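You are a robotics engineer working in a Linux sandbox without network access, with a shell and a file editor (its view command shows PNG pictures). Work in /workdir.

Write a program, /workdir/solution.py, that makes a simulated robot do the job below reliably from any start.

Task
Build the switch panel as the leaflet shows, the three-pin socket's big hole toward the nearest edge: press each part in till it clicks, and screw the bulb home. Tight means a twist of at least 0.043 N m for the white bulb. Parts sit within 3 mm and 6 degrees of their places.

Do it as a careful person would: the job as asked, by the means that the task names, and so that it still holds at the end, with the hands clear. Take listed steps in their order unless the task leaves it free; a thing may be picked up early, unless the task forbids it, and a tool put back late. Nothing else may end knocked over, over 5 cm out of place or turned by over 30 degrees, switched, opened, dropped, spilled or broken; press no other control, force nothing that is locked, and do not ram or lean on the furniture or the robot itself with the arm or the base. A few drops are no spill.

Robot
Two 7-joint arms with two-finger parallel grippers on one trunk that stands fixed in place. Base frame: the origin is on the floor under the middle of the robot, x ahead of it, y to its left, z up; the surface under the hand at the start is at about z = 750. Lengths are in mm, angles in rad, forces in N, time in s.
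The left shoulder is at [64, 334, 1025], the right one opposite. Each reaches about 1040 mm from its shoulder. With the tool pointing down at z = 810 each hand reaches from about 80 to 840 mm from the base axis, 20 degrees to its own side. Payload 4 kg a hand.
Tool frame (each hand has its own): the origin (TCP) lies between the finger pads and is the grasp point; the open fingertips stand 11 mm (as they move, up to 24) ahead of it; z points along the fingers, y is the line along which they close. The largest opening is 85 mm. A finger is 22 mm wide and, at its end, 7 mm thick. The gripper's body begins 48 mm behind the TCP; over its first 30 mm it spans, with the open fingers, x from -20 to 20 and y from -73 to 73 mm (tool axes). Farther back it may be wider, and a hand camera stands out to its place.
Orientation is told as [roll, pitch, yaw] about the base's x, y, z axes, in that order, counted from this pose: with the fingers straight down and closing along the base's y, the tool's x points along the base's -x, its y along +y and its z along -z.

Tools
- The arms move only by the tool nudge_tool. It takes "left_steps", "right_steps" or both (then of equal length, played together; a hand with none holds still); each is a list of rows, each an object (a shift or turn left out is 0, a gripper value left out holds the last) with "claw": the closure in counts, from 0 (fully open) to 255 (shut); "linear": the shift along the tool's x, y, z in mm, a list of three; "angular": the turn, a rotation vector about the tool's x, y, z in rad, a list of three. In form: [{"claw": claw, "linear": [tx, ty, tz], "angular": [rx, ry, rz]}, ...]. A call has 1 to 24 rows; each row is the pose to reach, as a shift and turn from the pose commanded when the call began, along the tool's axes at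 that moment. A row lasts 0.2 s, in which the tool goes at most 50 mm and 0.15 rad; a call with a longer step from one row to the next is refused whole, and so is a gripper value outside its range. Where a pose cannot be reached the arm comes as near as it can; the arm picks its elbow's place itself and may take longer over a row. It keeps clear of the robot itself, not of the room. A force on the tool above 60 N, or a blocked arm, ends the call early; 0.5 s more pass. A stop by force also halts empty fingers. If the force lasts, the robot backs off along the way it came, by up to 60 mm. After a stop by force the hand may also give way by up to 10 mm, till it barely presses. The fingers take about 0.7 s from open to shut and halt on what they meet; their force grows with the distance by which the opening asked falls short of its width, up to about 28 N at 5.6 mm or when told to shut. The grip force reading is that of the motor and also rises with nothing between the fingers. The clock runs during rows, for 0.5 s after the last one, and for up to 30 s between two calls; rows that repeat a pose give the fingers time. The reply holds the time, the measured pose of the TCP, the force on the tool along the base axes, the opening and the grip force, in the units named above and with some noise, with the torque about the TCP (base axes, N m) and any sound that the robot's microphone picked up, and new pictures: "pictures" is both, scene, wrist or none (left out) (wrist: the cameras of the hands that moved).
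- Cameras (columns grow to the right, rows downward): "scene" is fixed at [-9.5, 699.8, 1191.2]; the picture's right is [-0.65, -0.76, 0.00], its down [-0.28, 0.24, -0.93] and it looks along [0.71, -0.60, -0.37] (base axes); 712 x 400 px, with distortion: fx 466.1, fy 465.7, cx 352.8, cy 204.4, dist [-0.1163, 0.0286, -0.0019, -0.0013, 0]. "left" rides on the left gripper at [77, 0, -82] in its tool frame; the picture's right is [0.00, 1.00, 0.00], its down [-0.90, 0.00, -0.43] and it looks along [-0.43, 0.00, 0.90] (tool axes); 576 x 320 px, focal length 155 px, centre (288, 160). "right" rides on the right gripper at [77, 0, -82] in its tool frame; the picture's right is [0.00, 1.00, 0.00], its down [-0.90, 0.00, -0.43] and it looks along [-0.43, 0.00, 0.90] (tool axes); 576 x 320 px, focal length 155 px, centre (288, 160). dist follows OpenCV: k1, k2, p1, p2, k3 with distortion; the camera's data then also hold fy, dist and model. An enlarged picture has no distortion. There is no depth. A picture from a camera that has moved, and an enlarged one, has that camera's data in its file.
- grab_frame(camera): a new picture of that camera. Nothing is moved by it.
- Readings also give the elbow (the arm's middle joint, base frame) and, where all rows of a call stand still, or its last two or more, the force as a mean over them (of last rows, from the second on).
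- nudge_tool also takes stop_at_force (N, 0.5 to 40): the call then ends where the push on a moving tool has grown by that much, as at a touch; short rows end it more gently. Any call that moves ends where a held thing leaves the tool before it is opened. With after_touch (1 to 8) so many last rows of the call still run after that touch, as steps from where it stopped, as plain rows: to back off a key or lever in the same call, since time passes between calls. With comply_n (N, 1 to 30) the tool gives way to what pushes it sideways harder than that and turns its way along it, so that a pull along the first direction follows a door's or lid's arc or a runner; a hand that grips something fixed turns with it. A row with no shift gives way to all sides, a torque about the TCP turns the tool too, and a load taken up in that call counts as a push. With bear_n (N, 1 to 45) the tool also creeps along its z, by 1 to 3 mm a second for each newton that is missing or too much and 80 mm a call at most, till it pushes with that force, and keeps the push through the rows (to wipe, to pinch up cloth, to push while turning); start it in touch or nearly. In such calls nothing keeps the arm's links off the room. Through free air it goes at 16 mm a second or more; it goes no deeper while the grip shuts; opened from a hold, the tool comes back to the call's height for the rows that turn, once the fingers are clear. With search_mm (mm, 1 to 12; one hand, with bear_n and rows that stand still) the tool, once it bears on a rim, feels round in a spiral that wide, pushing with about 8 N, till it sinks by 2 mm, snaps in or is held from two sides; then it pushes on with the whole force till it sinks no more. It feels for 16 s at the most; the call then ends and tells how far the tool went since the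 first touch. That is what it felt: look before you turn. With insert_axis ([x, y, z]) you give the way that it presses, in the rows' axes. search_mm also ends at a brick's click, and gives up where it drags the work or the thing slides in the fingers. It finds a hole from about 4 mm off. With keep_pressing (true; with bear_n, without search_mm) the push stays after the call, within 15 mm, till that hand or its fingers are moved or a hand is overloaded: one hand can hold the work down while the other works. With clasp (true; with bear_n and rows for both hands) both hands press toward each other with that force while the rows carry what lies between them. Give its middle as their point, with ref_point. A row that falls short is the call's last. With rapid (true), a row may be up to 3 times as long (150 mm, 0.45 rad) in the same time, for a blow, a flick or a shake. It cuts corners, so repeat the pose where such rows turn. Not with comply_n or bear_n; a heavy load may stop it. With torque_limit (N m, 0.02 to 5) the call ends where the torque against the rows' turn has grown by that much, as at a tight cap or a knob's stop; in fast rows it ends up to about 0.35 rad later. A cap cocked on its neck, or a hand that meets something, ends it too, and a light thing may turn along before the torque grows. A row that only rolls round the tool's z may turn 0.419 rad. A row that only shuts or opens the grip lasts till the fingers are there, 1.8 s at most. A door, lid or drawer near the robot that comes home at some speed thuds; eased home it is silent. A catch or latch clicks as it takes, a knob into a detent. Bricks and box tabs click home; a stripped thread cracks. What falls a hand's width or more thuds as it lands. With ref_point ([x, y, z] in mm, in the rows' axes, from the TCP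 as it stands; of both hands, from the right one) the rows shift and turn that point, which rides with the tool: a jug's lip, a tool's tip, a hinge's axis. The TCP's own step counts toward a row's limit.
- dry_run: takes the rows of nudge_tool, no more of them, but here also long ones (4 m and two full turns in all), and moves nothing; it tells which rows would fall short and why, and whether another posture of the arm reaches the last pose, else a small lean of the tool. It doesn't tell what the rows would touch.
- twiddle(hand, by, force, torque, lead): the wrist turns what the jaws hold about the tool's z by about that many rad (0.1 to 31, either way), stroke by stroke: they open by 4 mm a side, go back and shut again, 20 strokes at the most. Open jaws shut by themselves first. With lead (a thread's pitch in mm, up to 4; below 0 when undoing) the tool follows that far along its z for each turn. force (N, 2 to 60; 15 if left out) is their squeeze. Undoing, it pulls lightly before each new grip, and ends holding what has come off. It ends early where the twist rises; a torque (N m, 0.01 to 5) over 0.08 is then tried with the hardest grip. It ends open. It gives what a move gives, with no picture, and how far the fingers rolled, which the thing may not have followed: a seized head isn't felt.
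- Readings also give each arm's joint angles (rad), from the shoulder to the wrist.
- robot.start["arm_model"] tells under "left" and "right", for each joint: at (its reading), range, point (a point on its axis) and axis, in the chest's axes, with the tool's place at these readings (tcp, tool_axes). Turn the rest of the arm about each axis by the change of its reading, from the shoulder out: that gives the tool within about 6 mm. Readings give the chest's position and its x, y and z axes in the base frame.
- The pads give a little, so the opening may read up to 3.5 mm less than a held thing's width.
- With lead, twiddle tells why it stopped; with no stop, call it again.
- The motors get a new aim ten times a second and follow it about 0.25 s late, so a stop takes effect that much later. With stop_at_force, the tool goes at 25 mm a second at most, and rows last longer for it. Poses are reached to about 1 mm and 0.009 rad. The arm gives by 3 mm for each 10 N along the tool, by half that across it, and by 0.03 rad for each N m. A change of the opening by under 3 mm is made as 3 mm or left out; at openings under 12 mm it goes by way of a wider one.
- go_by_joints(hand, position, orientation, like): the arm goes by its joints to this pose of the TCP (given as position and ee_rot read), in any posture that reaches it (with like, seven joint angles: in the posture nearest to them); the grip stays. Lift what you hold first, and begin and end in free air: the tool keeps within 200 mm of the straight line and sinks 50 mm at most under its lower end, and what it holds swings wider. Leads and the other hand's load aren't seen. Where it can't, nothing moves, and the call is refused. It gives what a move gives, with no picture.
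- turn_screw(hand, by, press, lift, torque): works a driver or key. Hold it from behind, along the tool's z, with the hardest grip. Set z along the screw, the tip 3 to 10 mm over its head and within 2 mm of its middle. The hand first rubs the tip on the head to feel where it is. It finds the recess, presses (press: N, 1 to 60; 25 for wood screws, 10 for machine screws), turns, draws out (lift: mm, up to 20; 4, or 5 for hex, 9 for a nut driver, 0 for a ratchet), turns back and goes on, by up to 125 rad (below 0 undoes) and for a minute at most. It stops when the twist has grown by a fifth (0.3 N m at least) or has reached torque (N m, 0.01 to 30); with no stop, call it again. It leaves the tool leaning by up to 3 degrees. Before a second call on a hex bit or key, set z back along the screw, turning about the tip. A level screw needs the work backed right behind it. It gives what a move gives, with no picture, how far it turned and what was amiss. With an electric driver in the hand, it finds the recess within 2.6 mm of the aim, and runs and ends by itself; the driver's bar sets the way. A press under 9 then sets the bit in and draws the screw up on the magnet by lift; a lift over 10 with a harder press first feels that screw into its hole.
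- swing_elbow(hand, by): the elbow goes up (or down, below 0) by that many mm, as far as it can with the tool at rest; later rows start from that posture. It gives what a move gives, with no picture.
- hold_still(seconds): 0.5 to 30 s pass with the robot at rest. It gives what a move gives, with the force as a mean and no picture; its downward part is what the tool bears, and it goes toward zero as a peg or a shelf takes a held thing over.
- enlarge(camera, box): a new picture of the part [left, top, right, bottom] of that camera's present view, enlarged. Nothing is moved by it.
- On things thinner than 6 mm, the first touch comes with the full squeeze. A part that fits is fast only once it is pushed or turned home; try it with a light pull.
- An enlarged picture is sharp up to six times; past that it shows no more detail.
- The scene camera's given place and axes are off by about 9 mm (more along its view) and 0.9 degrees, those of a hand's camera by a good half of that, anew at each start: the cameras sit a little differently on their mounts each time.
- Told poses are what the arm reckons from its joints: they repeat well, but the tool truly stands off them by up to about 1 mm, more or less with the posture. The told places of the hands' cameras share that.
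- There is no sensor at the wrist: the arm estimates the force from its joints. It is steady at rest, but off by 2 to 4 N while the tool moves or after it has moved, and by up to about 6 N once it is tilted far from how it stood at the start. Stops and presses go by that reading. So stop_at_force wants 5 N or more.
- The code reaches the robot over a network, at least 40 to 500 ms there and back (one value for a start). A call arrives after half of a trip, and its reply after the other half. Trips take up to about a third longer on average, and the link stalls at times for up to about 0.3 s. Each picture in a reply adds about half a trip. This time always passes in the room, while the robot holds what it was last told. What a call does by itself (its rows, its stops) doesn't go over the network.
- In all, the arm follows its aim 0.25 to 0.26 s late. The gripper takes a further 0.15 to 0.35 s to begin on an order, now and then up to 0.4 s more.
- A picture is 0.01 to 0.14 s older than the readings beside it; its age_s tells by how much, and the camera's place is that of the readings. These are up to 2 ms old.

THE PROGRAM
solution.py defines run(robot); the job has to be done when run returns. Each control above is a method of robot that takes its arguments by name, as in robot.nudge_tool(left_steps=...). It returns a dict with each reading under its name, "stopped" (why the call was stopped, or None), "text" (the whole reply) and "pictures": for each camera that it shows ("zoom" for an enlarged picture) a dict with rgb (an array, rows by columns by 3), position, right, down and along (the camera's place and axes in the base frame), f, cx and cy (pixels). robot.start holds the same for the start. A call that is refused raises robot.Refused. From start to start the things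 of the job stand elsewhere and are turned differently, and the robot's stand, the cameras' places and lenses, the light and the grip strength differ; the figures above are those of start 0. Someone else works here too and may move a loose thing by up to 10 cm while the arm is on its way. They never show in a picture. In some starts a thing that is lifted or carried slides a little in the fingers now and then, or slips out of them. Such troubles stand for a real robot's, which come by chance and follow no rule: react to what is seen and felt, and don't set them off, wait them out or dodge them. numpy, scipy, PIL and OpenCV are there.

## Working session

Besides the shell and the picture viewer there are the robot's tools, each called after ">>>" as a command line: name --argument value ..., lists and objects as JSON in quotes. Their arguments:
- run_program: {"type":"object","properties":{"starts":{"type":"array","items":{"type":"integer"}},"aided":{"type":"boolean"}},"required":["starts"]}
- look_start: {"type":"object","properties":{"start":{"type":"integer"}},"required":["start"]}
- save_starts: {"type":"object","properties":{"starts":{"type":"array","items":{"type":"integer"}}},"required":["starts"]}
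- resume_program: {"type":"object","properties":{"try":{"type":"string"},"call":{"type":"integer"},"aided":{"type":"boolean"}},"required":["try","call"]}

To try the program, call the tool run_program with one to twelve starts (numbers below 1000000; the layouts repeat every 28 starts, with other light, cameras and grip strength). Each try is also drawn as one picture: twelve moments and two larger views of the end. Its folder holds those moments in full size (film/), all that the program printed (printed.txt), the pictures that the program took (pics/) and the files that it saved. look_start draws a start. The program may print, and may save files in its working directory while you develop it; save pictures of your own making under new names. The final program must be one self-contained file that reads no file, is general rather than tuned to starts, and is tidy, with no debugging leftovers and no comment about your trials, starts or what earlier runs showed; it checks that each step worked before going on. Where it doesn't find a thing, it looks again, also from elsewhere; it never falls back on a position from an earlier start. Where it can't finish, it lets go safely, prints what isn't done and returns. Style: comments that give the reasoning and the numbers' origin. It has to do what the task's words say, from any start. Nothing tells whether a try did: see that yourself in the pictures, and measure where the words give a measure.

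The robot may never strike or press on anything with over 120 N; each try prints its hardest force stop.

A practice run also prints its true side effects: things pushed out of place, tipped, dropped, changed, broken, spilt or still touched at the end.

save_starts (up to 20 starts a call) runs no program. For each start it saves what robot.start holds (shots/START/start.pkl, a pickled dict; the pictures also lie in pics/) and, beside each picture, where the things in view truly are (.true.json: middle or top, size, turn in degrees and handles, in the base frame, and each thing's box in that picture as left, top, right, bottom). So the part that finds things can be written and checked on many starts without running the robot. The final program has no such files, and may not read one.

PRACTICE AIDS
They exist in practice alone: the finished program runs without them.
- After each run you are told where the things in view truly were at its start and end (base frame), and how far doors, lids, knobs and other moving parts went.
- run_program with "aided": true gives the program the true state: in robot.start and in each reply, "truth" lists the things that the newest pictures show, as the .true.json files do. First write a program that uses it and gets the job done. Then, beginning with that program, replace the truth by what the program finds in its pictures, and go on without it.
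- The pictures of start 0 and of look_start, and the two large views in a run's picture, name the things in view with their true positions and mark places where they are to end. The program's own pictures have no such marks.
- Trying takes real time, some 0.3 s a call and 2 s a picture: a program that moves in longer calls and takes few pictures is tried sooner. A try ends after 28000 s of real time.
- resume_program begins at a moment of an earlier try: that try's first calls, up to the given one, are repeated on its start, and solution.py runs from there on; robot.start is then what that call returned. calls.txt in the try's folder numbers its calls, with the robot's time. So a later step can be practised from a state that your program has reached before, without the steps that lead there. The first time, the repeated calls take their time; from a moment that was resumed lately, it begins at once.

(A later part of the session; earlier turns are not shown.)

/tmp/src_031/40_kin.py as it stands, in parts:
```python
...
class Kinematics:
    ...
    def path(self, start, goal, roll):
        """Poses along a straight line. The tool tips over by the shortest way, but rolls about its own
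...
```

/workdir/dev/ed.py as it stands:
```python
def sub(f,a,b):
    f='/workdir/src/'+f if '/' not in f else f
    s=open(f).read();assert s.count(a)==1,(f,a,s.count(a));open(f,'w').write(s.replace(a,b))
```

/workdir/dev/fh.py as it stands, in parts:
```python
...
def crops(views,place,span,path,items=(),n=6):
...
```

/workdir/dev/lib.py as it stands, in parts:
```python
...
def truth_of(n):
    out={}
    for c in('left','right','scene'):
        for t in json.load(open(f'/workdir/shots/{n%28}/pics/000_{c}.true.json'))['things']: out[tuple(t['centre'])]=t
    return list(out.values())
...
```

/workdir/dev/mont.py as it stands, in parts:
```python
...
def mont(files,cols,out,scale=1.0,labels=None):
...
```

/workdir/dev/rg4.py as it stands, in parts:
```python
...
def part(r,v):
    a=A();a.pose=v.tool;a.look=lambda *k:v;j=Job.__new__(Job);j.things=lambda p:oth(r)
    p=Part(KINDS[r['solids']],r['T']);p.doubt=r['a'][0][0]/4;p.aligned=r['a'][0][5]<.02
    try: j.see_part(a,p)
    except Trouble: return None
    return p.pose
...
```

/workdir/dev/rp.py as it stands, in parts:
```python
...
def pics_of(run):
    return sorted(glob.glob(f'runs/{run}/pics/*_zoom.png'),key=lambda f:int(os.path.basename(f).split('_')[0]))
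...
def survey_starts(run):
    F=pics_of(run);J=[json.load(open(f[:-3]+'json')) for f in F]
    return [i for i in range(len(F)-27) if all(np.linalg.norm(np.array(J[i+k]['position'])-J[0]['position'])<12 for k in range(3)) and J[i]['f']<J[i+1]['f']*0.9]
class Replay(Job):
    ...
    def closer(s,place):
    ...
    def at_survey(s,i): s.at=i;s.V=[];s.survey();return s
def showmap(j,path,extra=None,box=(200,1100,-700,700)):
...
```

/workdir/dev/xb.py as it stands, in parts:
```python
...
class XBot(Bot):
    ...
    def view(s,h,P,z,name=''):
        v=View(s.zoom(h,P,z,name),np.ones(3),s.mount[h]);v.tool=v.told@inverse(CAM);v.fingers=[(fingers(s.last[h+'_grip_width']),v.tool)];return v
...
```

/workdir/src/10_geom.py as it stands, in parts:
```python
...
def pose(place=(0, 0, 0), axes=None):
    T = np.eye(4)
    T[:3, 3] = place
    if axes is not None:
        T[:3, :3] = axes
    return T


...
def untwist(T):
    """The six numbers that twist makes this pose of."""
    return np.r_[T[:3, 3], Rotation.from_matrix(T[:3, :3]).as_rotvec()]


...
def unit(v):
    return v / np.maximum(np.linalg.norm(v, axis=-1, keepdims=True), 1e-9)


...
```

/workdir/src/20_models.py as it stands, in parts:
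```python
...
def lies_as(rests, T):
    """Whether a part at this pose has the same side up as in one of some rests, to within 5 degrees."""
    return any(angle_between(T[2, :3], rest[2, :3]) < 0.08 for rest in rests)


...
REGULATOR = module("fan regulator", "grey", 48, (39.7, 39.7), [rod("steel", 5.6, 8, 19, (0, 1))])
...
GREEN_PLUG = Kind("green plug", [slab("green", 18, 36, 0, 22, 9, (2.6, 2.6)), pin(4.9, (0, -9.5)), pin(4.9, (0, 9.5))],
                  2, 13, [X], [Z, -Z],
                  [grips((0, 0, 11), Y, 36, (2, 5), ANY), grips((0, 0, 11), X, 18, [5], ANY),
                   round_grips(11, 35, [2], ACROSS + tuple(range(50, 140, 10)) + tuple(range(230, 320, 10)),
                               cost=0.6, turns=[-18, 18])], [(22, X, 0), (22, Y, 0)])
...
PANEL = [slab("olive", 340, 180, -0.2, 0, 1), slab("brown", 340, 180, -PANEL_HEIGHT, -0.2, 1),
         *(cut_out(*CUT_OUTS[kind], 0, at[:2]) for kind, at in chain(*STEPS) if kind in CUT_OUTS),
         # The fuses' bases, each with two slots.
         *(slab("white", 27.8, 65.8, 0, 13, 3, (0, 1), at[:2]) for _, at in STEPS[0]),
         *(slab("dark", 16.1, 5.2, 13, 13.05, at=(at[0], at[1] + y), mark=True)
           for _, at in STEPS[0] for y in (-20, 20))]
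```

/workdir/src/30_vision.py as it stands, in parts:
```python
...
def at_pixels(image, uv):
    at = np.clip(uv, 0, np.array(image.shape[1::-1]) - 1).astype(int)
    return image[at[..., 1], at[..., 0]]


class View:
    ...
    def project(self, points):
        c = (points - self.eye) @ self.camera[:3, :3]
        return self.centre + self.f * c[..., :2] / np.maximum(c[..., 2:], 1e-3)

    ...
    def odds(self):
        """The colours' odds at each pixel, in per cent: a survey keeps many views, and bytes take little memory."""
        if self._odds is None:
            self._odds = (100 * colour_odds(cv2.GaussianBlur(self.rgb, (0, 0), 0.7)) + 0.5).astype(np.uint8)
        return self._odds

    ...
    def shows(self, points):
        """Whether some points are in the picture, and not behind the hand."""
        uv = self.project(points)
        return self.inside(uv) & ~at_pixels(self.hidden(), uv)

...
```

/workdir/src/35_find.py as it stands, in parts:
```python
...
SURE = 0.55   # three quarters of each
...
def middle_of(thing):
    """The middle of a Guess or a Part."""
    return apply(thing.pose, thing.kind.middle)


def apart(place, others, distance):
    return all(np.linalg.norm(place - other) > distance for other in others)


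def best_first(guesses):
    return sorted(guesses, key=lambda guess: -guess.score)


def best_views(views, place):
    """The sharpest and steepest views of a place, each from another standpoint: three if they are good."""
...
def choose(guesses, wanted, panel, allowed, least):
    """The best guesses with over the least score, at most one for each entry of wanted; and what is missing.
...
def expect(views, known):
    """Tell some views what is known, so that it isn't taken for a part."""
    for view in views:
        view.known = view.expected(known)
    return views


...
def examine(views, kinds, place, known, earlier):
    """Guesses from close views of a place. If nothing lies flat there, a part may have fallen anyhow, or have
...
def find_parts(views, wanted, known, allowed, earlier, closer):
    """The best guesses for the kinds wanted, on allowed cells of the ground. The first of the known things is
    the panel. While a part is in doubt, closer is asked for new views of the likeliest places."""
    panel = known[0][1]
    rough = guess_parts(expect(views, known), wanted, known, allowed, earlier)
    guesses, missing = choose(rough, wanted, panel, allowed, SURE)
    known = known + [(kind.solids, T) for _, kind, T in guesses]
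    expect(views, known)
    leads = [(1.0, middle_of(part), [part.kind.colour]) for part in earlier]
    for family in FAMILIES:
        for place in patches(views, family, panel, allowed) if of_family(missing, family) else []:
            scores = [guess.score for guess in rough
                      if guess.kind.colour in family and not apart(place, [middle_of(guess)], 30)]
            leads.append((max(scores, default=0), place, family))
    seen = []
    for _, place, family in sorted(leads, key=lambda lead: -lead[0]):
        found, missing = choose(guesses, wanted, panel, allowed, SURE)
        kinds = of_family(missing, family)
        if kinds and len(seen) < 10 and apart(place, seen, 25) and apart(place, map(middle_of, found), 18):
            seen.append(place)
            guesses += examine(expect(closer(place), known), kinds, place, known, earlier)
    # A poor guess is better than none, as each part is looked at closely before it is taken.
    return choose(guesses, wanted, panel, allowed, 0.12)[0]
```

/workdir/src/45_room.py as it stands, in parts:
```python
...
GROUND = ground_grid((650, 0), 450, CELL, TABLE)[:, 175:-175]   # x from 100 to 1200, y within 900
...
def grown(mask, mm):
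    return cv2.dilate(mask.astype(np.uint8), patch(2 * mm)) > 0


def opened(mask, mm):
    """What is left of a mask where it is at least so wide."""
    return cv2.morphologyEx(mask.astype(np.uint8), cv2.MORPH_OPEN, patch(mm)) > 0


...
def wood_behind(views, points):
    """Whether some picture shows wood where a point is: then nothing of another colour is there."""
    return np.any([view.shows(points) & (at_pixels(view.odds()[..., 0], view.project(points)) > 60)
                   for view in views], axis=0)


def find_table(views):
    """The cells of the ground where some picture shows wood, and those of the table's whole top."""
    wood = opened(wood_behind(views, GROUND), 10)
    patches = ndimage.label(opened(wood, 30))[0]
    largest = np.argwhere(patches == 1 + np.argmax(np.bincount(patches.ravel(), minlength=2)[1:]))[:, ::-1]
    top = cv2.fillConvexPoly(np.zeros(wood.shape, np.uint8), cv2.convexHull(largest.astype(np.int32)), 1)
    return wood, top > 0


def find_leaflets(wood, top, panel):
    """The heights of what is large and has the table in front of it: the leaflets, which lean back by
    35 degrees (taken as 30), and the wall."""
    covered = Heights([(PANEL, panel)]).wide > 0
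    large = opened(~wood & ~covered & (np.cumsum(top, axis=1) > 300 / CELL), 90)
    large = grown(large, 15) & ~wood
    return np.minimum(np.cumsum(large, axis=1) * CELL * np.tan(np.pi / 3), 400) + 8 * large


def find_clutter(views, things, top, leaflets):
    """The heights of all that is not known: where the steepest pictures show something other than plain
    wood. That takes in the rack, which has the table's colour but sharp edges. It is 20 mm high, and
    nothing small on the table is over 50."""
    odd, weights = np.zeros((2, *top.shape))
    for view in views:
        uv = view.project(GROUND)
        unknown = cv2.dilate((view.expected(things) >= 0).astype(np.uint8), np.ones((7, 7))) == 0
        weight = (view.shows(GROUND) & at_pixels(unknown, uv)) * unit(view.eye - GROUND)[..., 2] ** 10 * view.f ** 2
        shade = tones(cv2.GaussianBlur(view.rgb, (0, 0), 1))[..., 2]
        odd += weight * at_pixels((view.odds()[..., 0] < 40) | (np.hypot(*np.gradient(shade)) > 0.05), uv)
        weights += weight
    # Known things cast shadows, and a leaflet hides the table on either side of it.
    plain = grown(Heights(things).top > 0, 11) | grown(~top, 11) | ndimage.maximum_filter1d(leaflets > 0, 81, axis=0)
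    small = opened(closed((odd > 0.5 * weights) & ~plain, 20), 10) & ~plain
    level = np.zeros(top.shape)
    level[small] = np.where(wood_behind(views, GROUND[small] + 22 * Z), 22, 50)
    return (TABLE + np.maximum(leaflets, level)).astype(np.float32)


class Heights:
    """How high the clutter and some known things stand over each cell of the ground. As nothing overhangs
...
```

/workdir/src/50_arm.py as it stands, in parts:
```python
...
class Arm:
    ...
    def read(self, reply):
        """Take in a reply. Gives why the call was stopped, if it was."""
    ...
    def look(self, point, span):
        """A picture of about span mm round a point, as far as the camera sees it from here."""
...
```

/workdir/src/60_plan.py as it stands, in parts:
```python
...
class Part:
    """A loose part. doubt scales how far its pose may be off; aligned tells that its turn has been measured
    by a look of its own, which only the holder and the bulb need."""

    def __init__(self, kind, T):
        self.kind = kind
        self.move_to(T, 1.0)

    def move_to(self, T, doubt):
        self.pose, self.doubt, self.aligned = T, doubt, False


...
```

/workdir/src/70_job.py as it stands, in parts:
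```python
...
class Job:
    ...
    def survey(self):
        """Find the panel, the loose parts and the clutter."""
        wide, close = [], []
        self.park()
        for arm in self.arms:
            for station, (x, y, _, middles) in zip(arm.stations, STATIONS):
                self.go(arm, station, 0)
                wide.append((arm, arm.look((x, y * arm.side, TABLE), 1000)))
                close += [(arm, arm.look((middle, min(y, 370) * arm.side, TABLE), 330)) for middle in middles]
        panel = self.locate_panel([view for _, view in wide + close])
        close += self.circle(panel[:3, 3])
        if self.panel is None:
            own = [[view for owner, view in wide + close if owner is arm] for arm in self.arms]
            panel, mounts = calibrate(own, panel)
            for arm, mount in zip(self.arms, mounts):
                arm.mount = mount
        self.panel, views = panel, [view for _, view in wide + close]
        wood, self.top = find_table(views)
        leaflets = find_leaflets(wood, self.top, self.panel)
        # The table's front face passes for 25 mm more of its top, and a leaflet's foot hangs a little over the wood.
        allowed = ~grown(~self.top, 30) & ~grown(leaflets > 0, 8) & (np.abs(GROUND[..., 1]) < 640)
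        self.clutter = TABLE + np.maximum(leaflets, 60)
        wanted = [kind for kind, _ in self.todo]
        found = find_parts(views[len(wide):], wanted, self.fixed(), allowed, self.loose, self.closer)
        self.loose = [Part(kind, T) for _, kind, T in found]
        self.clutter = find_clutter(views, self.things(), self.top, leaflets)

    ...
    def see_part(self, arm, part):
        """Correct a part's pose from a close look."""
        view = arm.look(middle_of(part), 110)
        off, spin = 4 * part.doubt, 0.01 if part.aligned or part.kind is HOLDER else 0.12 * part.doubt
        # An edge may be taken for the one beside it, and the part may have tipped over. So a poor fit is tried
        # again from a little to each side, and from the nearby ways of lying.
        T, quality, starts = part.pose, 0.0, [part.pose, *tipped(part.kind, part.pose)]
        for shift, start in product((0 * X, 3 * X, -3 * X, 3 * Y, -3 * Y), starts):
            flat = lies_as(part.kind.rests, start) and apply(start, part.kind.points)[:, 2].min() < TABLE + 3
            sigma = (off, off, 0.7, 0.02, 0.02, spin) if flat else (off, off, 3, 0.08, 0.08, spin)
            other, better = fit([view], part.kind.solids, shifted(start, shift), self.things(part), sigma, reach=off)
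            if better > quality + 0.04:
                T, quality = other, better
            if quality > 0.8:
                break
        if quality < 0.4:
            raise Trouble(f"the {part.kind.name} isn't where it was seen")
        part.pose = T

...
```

View /workdir/runs/032_start119/film.png

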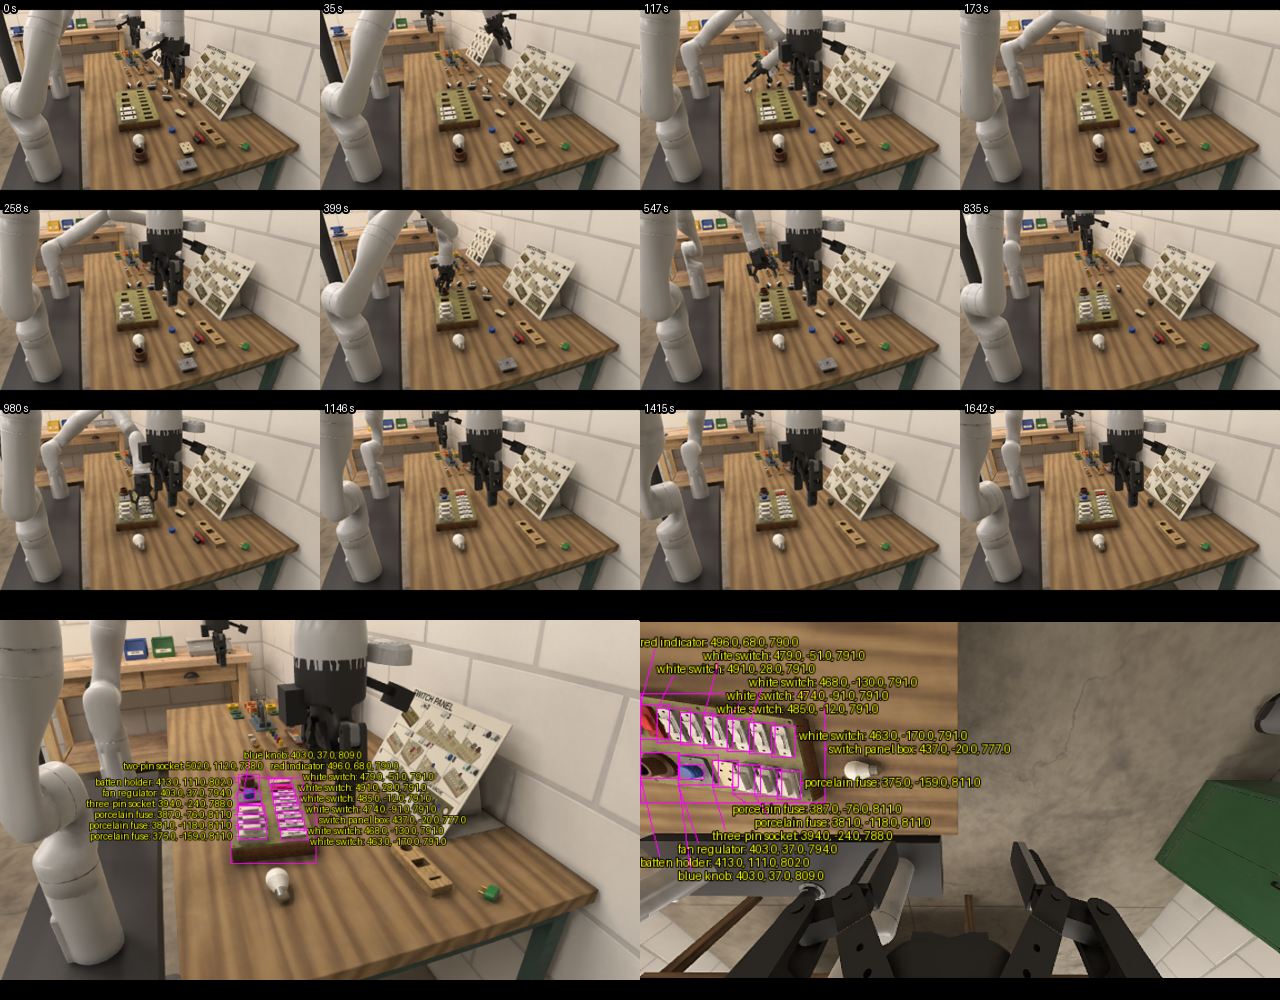

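View /workdir/view/a.png

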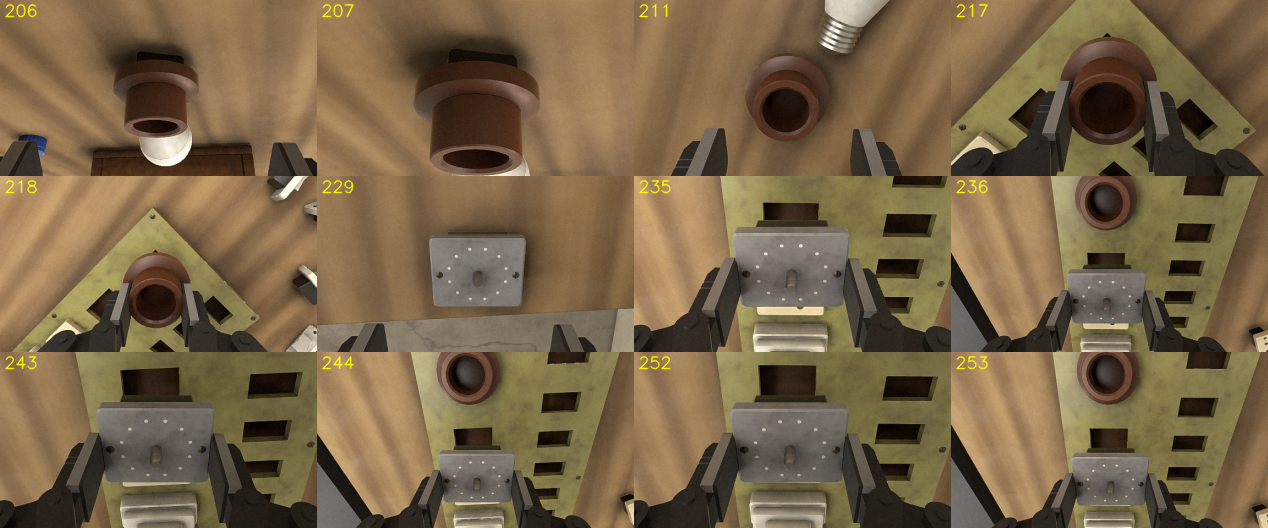

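```bash
cd /workdir && export OMP_NUM_THREADS=1 OPENBLAS_NUM_THREADS=1; cat > /tmp/a.py <<'E'
exec(open('/workdir/dev/rp.py').read())
run='032_start119';S=survey_starts(run);F=pics_of(run)
L=[F[S[2]-2],F[S[2]-1]]+[F[i-1] for i in S[3:7]]
mont(L,3,'view/a.png',0.75,[os.path.basename(f)[:-9] for f in L])
j=Replay(run).at_survey(0)
print(j.panel[:3,3],[untwist(a.mount) for a in j.arms],[a.gains for a in j.arms])
for p in j.loose:
    if p.kind in(GREEN_PLUG,REGULATOR): print(p.kind.name,p.pose)
j.files=None;j.V=None
pickle.dump((j.panel,[(a.mount,a.gains) for a in j.arms]),open('/tmp/119.pkl','wb'))
E
python3 /tmp/a.py
```

```text
[441.43 -23.78 792.  ] [array([ 0.74, -0.55,  0.49, -0.  , -0.  , -0.  ]), array([  3.45,  -4.4 , -10.87,   0.  ,   0.  ,  -0.01])] [array([0.98, 1.  , 1.04]), array([1.03, 1.  , 0.98])]
fan regulator [[   0.07   -1.      0.    516.36]
 [   1.      0.07   -0.   -469.35]
 [   0.      0.      1.    765.97]
 [   0.      0.      0.      1.  ]]
green plug [[  -0.51   -0.86    0.    769.46]
 [   0.86   -0.51    0.   -452.71]
 [  -0.      0.      1.    763.  ]
 [   0.      0.      0.      1.  ]]
```

View /workdir/view/a.png

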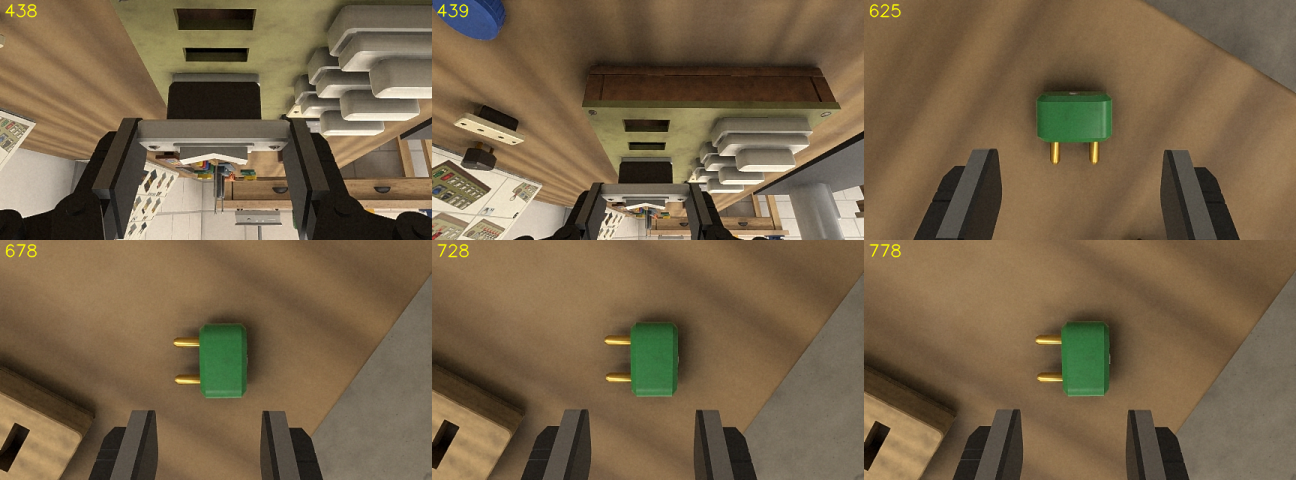

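```bash
cd /workdir && export OMP_NUM_THREADS=1 OPENBLAS_NUM_THREADS=1; cat > /tmp/a.py <<'E'
exec(open('/workdir/dev/rp.py').read())
run='032_start119'
_ex=explain
def explain(views,kinds,place,known,tilted):
    G=_ex(views,kinds,place,known,tilted)
    if GREEN_PLUG in kinds:
        print(place,tilted,[(round(float(g.score),2),g.pose[:3,3].round().tolist(),g.pose[2,:3].round(1).tolist()) for g in G])
        B=best_views(views,place);print([(v.file[-12:-9],v.eye.round().tolist()) for v in B])
        ims=[]
        for g in best_first(G)[:3]: ims+=crops(B,place,90,None,[(g.kind.solids,g.pose,[])],3)
        mont(ims,6,'view/a.png',0.65)
    return G
j=Replay(run).at_survey(0)
E
python3 /tmp/a.py
```

```text
[ 771.37 -454.27  764.  ] False [(0.72, [769.0, -453.0, 763.0], [-0.0, 0.0, 1.0]), (0.64, [766.0, -445.0, 759.0], [1.0, 0.0, 0.0]), (0.43, [777.0, -464.0, 759.0], [1.0, -0.0, -0.0]), (0.42, [771.0, -454.0, 772.0], [-0.0, 0.0, -1.0])]
[('033', [726.0, -402.0, 1186.0])]
[676.18 548.92 764.  ] False [(0.05, [674.0, 552.0, 772.0], [0.0, -0.0, -1.0]), (0.12, [675.0, 552.0, 772.0], [0.0, -0.0, -1.0]), (0.05, [675.0, 563.0, 759.0], [1.0, -0.0, -0.0]), (0.12, [675.0, 554.0, 763.0], [0.0, -0.0, 1.0]), (0.11, [675.0, 537.0, 763.0], [0.0, -0.0, 1.0]), (0.09, [679.0, 562.0, 759.0], [1.0, -0.0, 0.0])]
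[('014', [722.0, 400.0, 1175.0])]
[ 948.98 -274.85  764.  ] False []
[('034', [726.0, -402.0, 1186.0]), ('039', [728.0, -63.0, 1185.0])]Traceback (most recent call last):
  File "/tmp/a.py", line 13, in <module>
    j=Replay(run).at_survey(0)
  File "<string>", line 33, in at_survey
  File "/workdir/src/70_job.py", line 65, in survey
    found = find_parts(views[len(wide):], wanted, self.fixed(), allowed, self.loose, self.closer)
  File "/workdir/src/35_find.py", line 271, in find_parts
    rough = guess_parts(expect(views, known), wanted, known, allowed, earlier)
  File "/workdir/src/35_find.py", line 251, in guess_parts
    guesses += explain(views, kinds, place, known, False)
               ~~~~~~~^^^^^^^^^^^^^^^^^^^^^^^^^^^^^^^^^^^
  File "/tmp/a.py", line 11, in explain
    mont(ims,6,'view/a.png',0.65)
    ~~~~^^^^^^^^^^^^^^^^^^^^^^^^^
  File "/workdir/dev/mont.py", line 5, in mont
    h=max(i.shape[0] for i in ims);w=max(i.shape[1] for i in ims)
ValueError: max() iterable argument is empty
```

View /workdir/view/a.png

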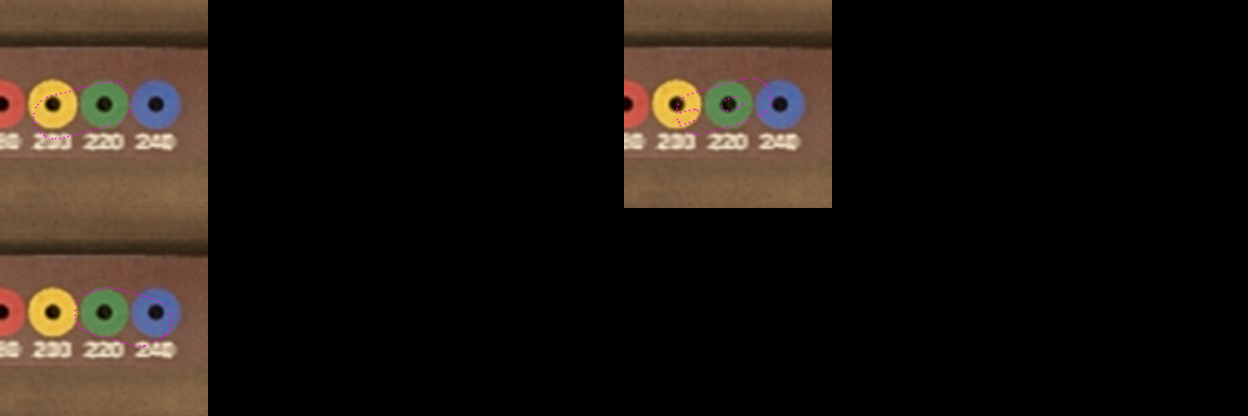

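```bash
cd /workdir && export OMP_NUM_THREADS=1 OPENBLAS_NUM_THREADS=1; python3 - <<'E'
exec(open('dev/ed.py').read())
f='35_find.py'
sub(f,'''    guesses, missing = choose(rough, wanted, panel, allowed, SURE)
    known =''','''    # From afar one way of lying may pass for another. So an unusual one is in doubt whatever its score,
    # and so is a part that was being worked on when something went wrong.
    suspects = [middle_of(part) for part in earlier if part.suspect]
    guesses = [guess for guess in choose(rough, wanted, panel, allowed, SURE)[0]
               if lies_as(guess.kind.steady, guess.pose) and apart(middle_of(guess), suspects, 25)]
    missing = choose(guesses, wanted, panel, allowed, SURE)[1]
    known =''')
sub(f,'''            guesses += examine(expect(closer(place), known), kinds, place, known, earlier)''',
'''            guesses += examine(expect(closer(place), known) or best_views(views, place), kinds, place, known, earlier)''')
sub('60_plan.py','''    by a look of its own, which only the holder and the bulb need."""

    def __init__(self, kind, T):
        self.kind = kind
''','''    by a look of its own, which only the holder and the bulb need; suspect, that work on it has begun."""

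    def __init__(self, kind, T):
        self.kind, self.suspect = kind, False
''')
f='70_job.py'
sub(f,'''        view = arm.look(middle_of(part), 110)''','''        view, part.suspect = arm.look(middle_of(part), 110), True''')
sub(f,'''        # The table's front face passes for 25 mm more of its top, and a leaflet's foot hangs a little over the wood.
        allowed = ~grown(~self.top, 30) & ~grown(leaflets > 0, 8) & (np.abs(GROUND[..., 1]) < 640)
''','''        # A part may stand at the table's very edge. A leaflet's foot hangs a little over the wood.
        allowed = ~grown(~self.top, 4) & ~grown(leaflets > 0, 8) & (np.abs(GROUND[..., 1]) < 640)
''')
E
cat > dev/rg6.py <<'E'
# first survey of each recorded run against the truth
exec(open('/workdir/dev/rp.py').read())
import io,contextlib
_fp=find_parts;_gp=guess_parts
def guess_parts(*a):
    global R;R=_gp(*a);return R
def find_parts(*a):
    global FF;FF=_fp(*a);return FF
for run in sys.argv[1:]:
    n=int(run.split('start')[1]);t=time.time();out=io.StringIO()
    with contextlib.redirect_stdout(out): j=Replay(run).at_survey(0)
    T=[x for x in truth_of(n) if x['name'] in NAMES];bad=[]
    for x in T:
        d=min([np.linalg.norm(middle_of(g)-x['centre']) for g in FF if g.kind is NAMES[x['name']]],default=999)
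        if d>5: bad.append((x['name'],x['centre'],round(d)))
    false=[g for g in R if apart(middle_of(g),map(middle_of,FF),35)]
    f=best_first(false)[0] if false else None
    print(run,n%28,len(FF),'truth',len(T),'bad',bad,'closer',out.getvalue().count('closer'),'min %.2f'%min(g.score for g in FF),min(FF,key=lambda g:g.score).kind.name,'| false',f and (f.kind.name,round(float(f.score),2),middle_of(f).round().tolist()),'%.0fs'%(time.time()-t),flush=True)
E
python3 - <<'E' > /tmp/runs.txt
import glob,os
best={}
for d in sorted(glob.glob('/workdir/runs/*')):
    r=os.path.basename(d);k=int(r[:3]);n=int(r.split('start')[1])
    if k>=20 and len(glob.glob(d+'/pics/0[0-5]*_zoom.png'))>=28: best.setdefault(n%28,[]).append(r)
print(' '.join(v[-1] for k,v in sorted(best.items())))
import sys;print({k:len(v) for k,v in sorted(best.items())},file=sys.stderr)
E
R=$(cat /tmp/runs.txt); echo $R | wc -w; (python3 dev/rg6.py $(echo $R | cut -d' ' -f1-14) > /tmp/r1.txt 2>&1 &  python3 dev/rg6.py $(echo $R | cut -d' ' -f15-) > /tmp/r2.txt 2>&1; wait); cat /tmp/r1.txt /tmp/r2.txt | cut -c1-220
```

```text
28
032_start112 0 18 truth 15 bad [] closer 1 min 0.57 two-pin socket | false ('batten holder', 0.29, [776.0, 597.0, 775.0]) 30s
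029_start57 1 18 truth 15 bad [] closer 0 min 0.64 fan regulator | false ('fuse', 0.37, [791.0, 634.0, 767.0]) 32s
032_start114 2 18 truth 15 bad [] closer 1 min 0.59 black plug | false ('white switch', 0.28, [633.0, 74.0, 807.0]) 33s
032_start115 3 18 truth 15 bad [] closer 0 min 0.56 white switch | false ('fuse', 0.34, [197.0, 503.0, 767.0]) 36s
032_start116 4 18 truth 15 bad [] closer 10 min 0.48 black plug | false ('bulb', 0.31, [193.0, 511.0, 770.0]) 53s
032_start117 5 18 truth 15 bad [] closer 1 min 0.55 white switch | false ('fuse', 0.29, [868.0, 244.0, 767.0]) 29s
032_start118 6 18 truth 15 bad [] closer 0 min 0.58 fuse | false ('fuse', 0.36, [914.0, 377.0, 767.0]) 28s
032_start119 7 18 truth 15 bad [] closer 1 min 0.61 white switch | false ('fuse', 0.41, [196.0, 503.0, 767.0]) 34s
032_start120 8 18 truth 15 bad [] closer 0 min 0.55 black plug | false ('fuse', 0.3, [196.0, 503.0, 767.0]) 34s
032_start121 9 18 truth 15 bad [] closer 0 min 0.62 black plug | false ('fuse', 0.36, [245.0, 101.0, 767.0]) 31s
023_start10 10 18 truth 15 bad [] closer 0 min 0.55 white switch | false ('white switch', 0.34, [789.0, 629.0, 765.0]) 29s
023_start11 11 18 truth 15 bad [('white switch', [434.0, 169.0, 762.0], 8), ('white switch', [316.0, 170.0, 762.0], 9), ('white switch', [596.0, 296.0, 762.0], 9), ('white switch', [501.0, 143.0, 762.0], 9), ('white swit
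029_start68 12 18 truth 15 bad [] closer 1 min 0.57 black plug | false ('fuse', 0.45, [197.0, 504.0, 767.0]) 36s
027_start41 13 18 truth 15 bad [] closer 10 min 0.48 two-pin socket | false ('white switch', 0.45, [191.0, 502.0, 762.0]) 49s
027_start42 14 18 truth 15 bad [] closer 10 min 0.52 fuse | false ('fuse', 0.36, [245.0, -105.0, 767.0]) 51s
029_start71 15 18 truth 15 bad [] closer 1 min 0.65 three-pin socket | false ('white switch', 0.34, [191.0, 533.0, 762.0]) 31s
029_start72 16 18 truth 15 bad [] closer 1 min 0.58 two-pin socket | false ('blue knob', 0.25, [677.0, 583.0, 764.0]) 32s
025_start17 17 18 truth 15 bad [] closer 8 min 0.53 black plug | false ('fuse', 0.34, [790.0, 635.0, 767.0]) 45s
025_start18 18 18 truth 15 bad [] closer 0 min 0.57 white switch | false ('fuse', 0.44, [840.0, 634.0, 767.0]) 30s
029_start75 19 18 truth 15 bad [] closer 1 min 0.63 black plug | false ('fuse', 0.39, [840.0, 636.0, 767.0]) 34s
029_start76 20 18 truth 15 bad [] closer 0 min 0.65 black plug | false ('fuse', 0.27, [854.0, 244.0, 767.0]) 26s
029_start77 21 18 truth 15 bad [] closer 2 min 0.59 black plug | false ('fuse', 0.32, [197.0, 533.0, 767.0]) 30s
025_start22 22 18 truth 15 bad [] closer 10 min 0.31 three-pin socket | false ('fuse', 0.22, [197.0, 551.0, 767.0]) 61s
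027_start51 23 18 truth 15 bad [] closer 10 min 0.47 white switch | false ('fuse', 0.3, [636.0, 123.0, 809.0]) 51s
025_start24 24 18 truth 15 bad [] closer 0 min 0.58 white switch | false ('fuse', 0.35, [247.0, 464.0, 767.0]) 28s
025_start25 25 18 truth 15 bad [] closer 0 min 0.63 fan regulator | false ('fuse', 0.29, [856.0, 264.0, 767.0]) 27s
027_start26 26 18 truth 15 bad [] closer 10 min 0.51 two-pin socket | false ('white switch', 0.4, [191.0, 502.0, 762.0]) 53s
029_start55 27 18 truth 15 bad [] closer 1 min 0.59 three-pin socket | false ('fan regulator', 0.35, [803.0, 632.0, 768.0]) 31s{0: 3, 1: 2, 2: 2, 3: 2, 4: 3, 5: 3, 6: 3, 7: 2, 8: 2, 9: 2, 10: 1, 11: 1, 12: 3, 13: 2, 14: 2, 15: 2, 16: 3, 17: 1, 18: 1, 19: 2, 20: 3, 21: 3, 22: 1, 23: 2, 24: 1, 25: 1, 26: 1, 27: 2}
```

```bash
cd /workdir && export OMP_NUM_THREADS=1 OPENBLAS_NUM_THREADS=1; cat > /tmp/a.py <<'E'
exec(open('/workdir/dev/rp.py').read())
j=Replay('029_start68').at_survey(0)
showmap(j,'/tmp/m1.png',[],(120,560,250,750))
crops(j.V,np.array([197,504,767.]),200,'/tmp/m2.png',n=2)
j=Replay('023_start11').at_survey(0)
print([untwist(a.mount) for a in j.arms],j.panel[:3,3],[x['centre'] for x in truth_of(11) if 'box' in x['name']],[(v.file[-12:-9],v.eye.round().tolist()) for v in j.V[22:]])
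mont(['/tmp/m1.png','/tmp/m2.png'],2,'view/a.png')
E
python3 /tmp/a.py
```

```text
  closer [ 384. -424.  764.] 2
  closer [697.  87. 764.] 0
  closer [680. -24. 764.] 0
  closer [ 624. -215.  764.] 0
  closer [ 648. -223.  764.] 0
  closer [777. 618. 764.] 0
  closer [782. -67. 764.] 0
  closer [783. -42. 764.] 0
  closer [310. 159. 764.] 0
  closer [ 808. -165.  764.] 0
  closer [ 782. -168.  764.] 0
[array([ 4.07,  2.66, -6.11,  0.  ,  0.  , -0.  ]), array([-2.18,  6.44, -1.88, -0.  , -0.  , -0.01])] [420.85 -33.68 792.  ] [[429.0, -32.0, 777.0]] [('039', [492.0, -518.0, 1155.0]), ('040', [492.0, -518.0, 1155.0]), ('043', [408.0, -69.0, 1019.0]), ('046', [409.0, 102.0, 984.0]), ('050', [406.0, -163.0, 985.0]), ('053', [409.0, 20.0, 1023.0])]
```

View /workdir/view/a.png

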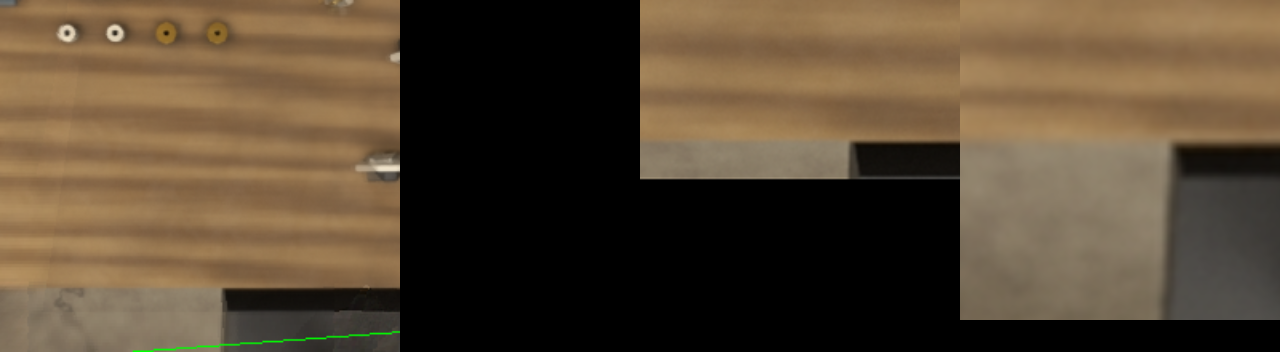

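```bash
cd /workdir && export OMP_NUM_THREADS=1 OPENBLAS_NUM_THREADS=1; cat > /tmp/a.py <<'E'
exec(open('/workdir/dev/rp.py').read())
class Stop(Exception): pass
def find_parts(*a): raise Stop
def ext(top):
    r=np.flatnonzero(top[450]);r2=np.flatnonzero(top[750]);r3=np.flatnonzero(top[280]);c=np.flatnonzero(top[:,250])
    return [int(100+2*x[k]) if len(x) else None for x in (r3,r,r2) for k in (0,-1)]+[int(-900+2*c[0]),int(-900+2*c[-1])]
for run in sys.argv[1:]:
    j=Replay(run)
    try: j.at_survey(0)
    except Stop: pass
    votes=sum(v.shows(GROUND)*unit(v.eye-GROUND)[...,2]**10*v.f**2*(at_pixels(v.odds()[...,0],v.project(GROUND))-50.0) for v in j.V)
    patches=ndimage.label(opened(votes>0,30))[0]
    largest = np.argwhere(patches == 1 + np.argmax(np.bincount(patches.ravel(), minlength=2)[1:]))[:, ::-1]
    top = cv2.fillConvexPoly(np.zeros(votes.shape, np.uint8), cv2.convexHull(largest.astype(np.int32)), 1)>0
    print(run,ext(j.top),ext(top),flush=True)
E
R=$(cat /tmp/runs.txt | sed 's/023_start1[01] //g'); (python3 /tmp/a.py $(echo $R | cut -d' ' -f1-13) > /tmp/r1.txt 2>&1 &  python3 /tmp/a.py $(echo $R | cut -d' ' -f14-) > /tmp/r2.txt 2>&1; wait); cat /tmp/r1.txt /tmp/r2.txt | cut -c1-220
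```

```text
032_start112 [298, 1092, 296, 1092, 294, 1094, -426, 900] [298, 1092, 298, 1092, 298, 1092, -426, 900]
029_start57 [188, 994, 162, 994, 118, 992, -520, 900] [194, 994, 196, 994, 200, 992, -518, 900]
032_start114 [194, 994, 190, 994, 184, 994, -472, 900] [198, 994, 196, 994, 198, 994, -472, 900]
032_start115 [184, 994, 160, 994, 116, 966, -568, 900] [198, 994, 196, 994, 196, 966, -568, 900]
032_start116 [186, 996, 162, 996, 116, 968, -568, 900] [200, 996, 200, 996, 200, 968, -568, 900]
032_start117 [248, 1044, 244, 1046, 244, 1044, -426, 900] [250, 1044, 248, 1044, 250, 1044, -426, 900]
032_start118 [196, 994, 192, 994, 188, 992, -424, 900] [198, 994, 196, 994, 196, 992, -424, 900]
032_start119 [186, 994, 162, 994, 118, 992, -520, 900] [198, 994, 198, 994, 198, 992, -520, 900]
032_start120 [186, 994, 162, 994, 116, 994, -520, 900] [198, 994, 198, 994, 198, 994, -518, 900]
032_start121 [248, 1042, 244, 1044, 242, 1042, -472, 900] [250, 1042, 248, 1042, 250, 1040, -472, 900]
029_start68 [188, 994, 162, 994, 118, 992, -520, 900] [198, 994, 198, 994, 198, 992, -520, 900]
027_start41 [186, 994, 162, 996, 118, 994, -520, 900] [200, 994, 198, 996, 200, 994, -518, 900]
027_start42 [248, 1046, 244, 1046, 242, 1046, -428, 900] [252, 1046, 248, 1046, 252, 1044, -428, 900]
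029_start71 [194, 994, 194, 994, 192, 994, -472, 900] [198, 994, 198, 994, 200, 994, -472, 900]
029_start72 [194, 994, 190, 994, 190, 992, -472, 900] [198, 994, 198, 994, 198, 992, -470, 900]
025_start17 [196, 994, 192, 994, 188, 994, -520, 900] [196, 994, 196, 994, 198, 994, -518, 900]
025_start18 [248, 1046, 246, 1044, 242, 1042, -520, 900] [250, 1046, 250, 1044, 250, 1042, -520, 900]
029_start75 [246, 1042, 244, 1044, 242, 1042, -520, 900] [250, 1042, 250, 1044, 252, 1042, -520, 900]
029_start76 [248, 1046, 246, 1046, 244, 1042, -472, 900] [252, 1044, 250, 1044, 250, 1042, -472, 900]
029_start77 [196, 994, 194, 996, 192, 996, -472, 900] [200, 994, 198, 994, 198, 994, -472, 900]
025_start22 [194, 994, 192, 994, 190, 994, -428, 900] [198, 994, 194, 994, 198, 994, -426, 900]
027_start51 [196, 994, 192, 996, 188, 994, -426, 900] [198, 994, 198, 996, 202, 994, -426, 900]
025_start24 [248, 1044, 246, 1046, 244, 1044, -522, 900] [252, 1042, 250, 1044, 250, 1046, -520, 900]
025_start25 [250, 1042, 246, 1044, 248, 1046, -380, 900] [252, 1042, 248, 1044, 250, 1046, -380, 900]
027_start26 [184, 994, 160, 996, 116, 968, -568, 900] [198, 994, 198, 994, 198, 968, -568, 900]
029_start55 [194, 996, 194, 996, 190, 994, -520, 900] [200, 996, 200, 996, 200, 994, -520, 900]
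```

```bash
cd /workdir && python3 - <<'E'
exec(open('dev/ed.py').read())
f='45_room.py'
sub(f,'''def find_table(views):
    """The cells of the ground where some picture shows wood, and those of the table's whole top."""
    wood = opened(wood_behind(views, GROUND), 10)
    patches = ndimage.label(opened(wood, 30))[0]
    largest = np.argwhere(patches == 1 + np.argmax(np.bincount(patches.ravel(), minlength=2)[1:]))[:, ::-1]
    top = cv2.fillConvexPoly(np.zeros(wood.shape, np.uint8), cv2.convexHull(largest.astype(np.int32)), 1)
    return wood, top > 0


def find_leaflets(wood, top, panel):
''','''def say(view):
    """How much a view counts at each cell of the ground: the steeper and the sharper, the more."""
    return view.shows(GROUND) * unit(view.eye - GROUND)[..., 2] ** 10 * view.f ** 2


def find_table(views):
    """The cells of the table's top: the hull of the largest patch that the views agree is wood."""
    votes = sum(say(view) * (at_pixels(view.odds()[..., 0], view.project(GROUND)) - 50.0) for view in views)
    wood = ndimage.label(opened(votes > 0, 30))[0]
    largest = np.argwhere(wood == 1 + np.argmax(np.bincount(wood.ravel(), minlength=2)[1:]))[:, ::-1]
    return cv2.fillConvexPoly(np.zeros(wood.shape, np.uint8), cv2.convexHull(largest.astype(np.int32)), 1) > 0


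def find_leaflets(views, top, panel):
''')
sub(f,'''    covered = Heights([(PANEL, panel)]).wide > 0
''','''    wood, covered = opened(wood_behind(views, GROUND), 10), Heights([(PANEL, panel)]).wide > 0
''')
sub(f,'''        weight = (view.shows(GROUND) & at_pixels(unknown, uv)) * unit(view.eye - GROUND)[..., 2] ** 10 * view.f ** 2
''','''        weight = say(view) * at_pixels(unknown, uv)
''')
sub('70_job.py','''        wood, self.top = find_table(views)
        leaflets = find_leaflets(wood, self.top, self.panel)
''','''        self.top = find_table(views)
        leaflets = find_leaflets(views, self.top, self.panel)
''')
E
sh dev/mk.sh dev/dbg.py
```

```text
(no output)
```

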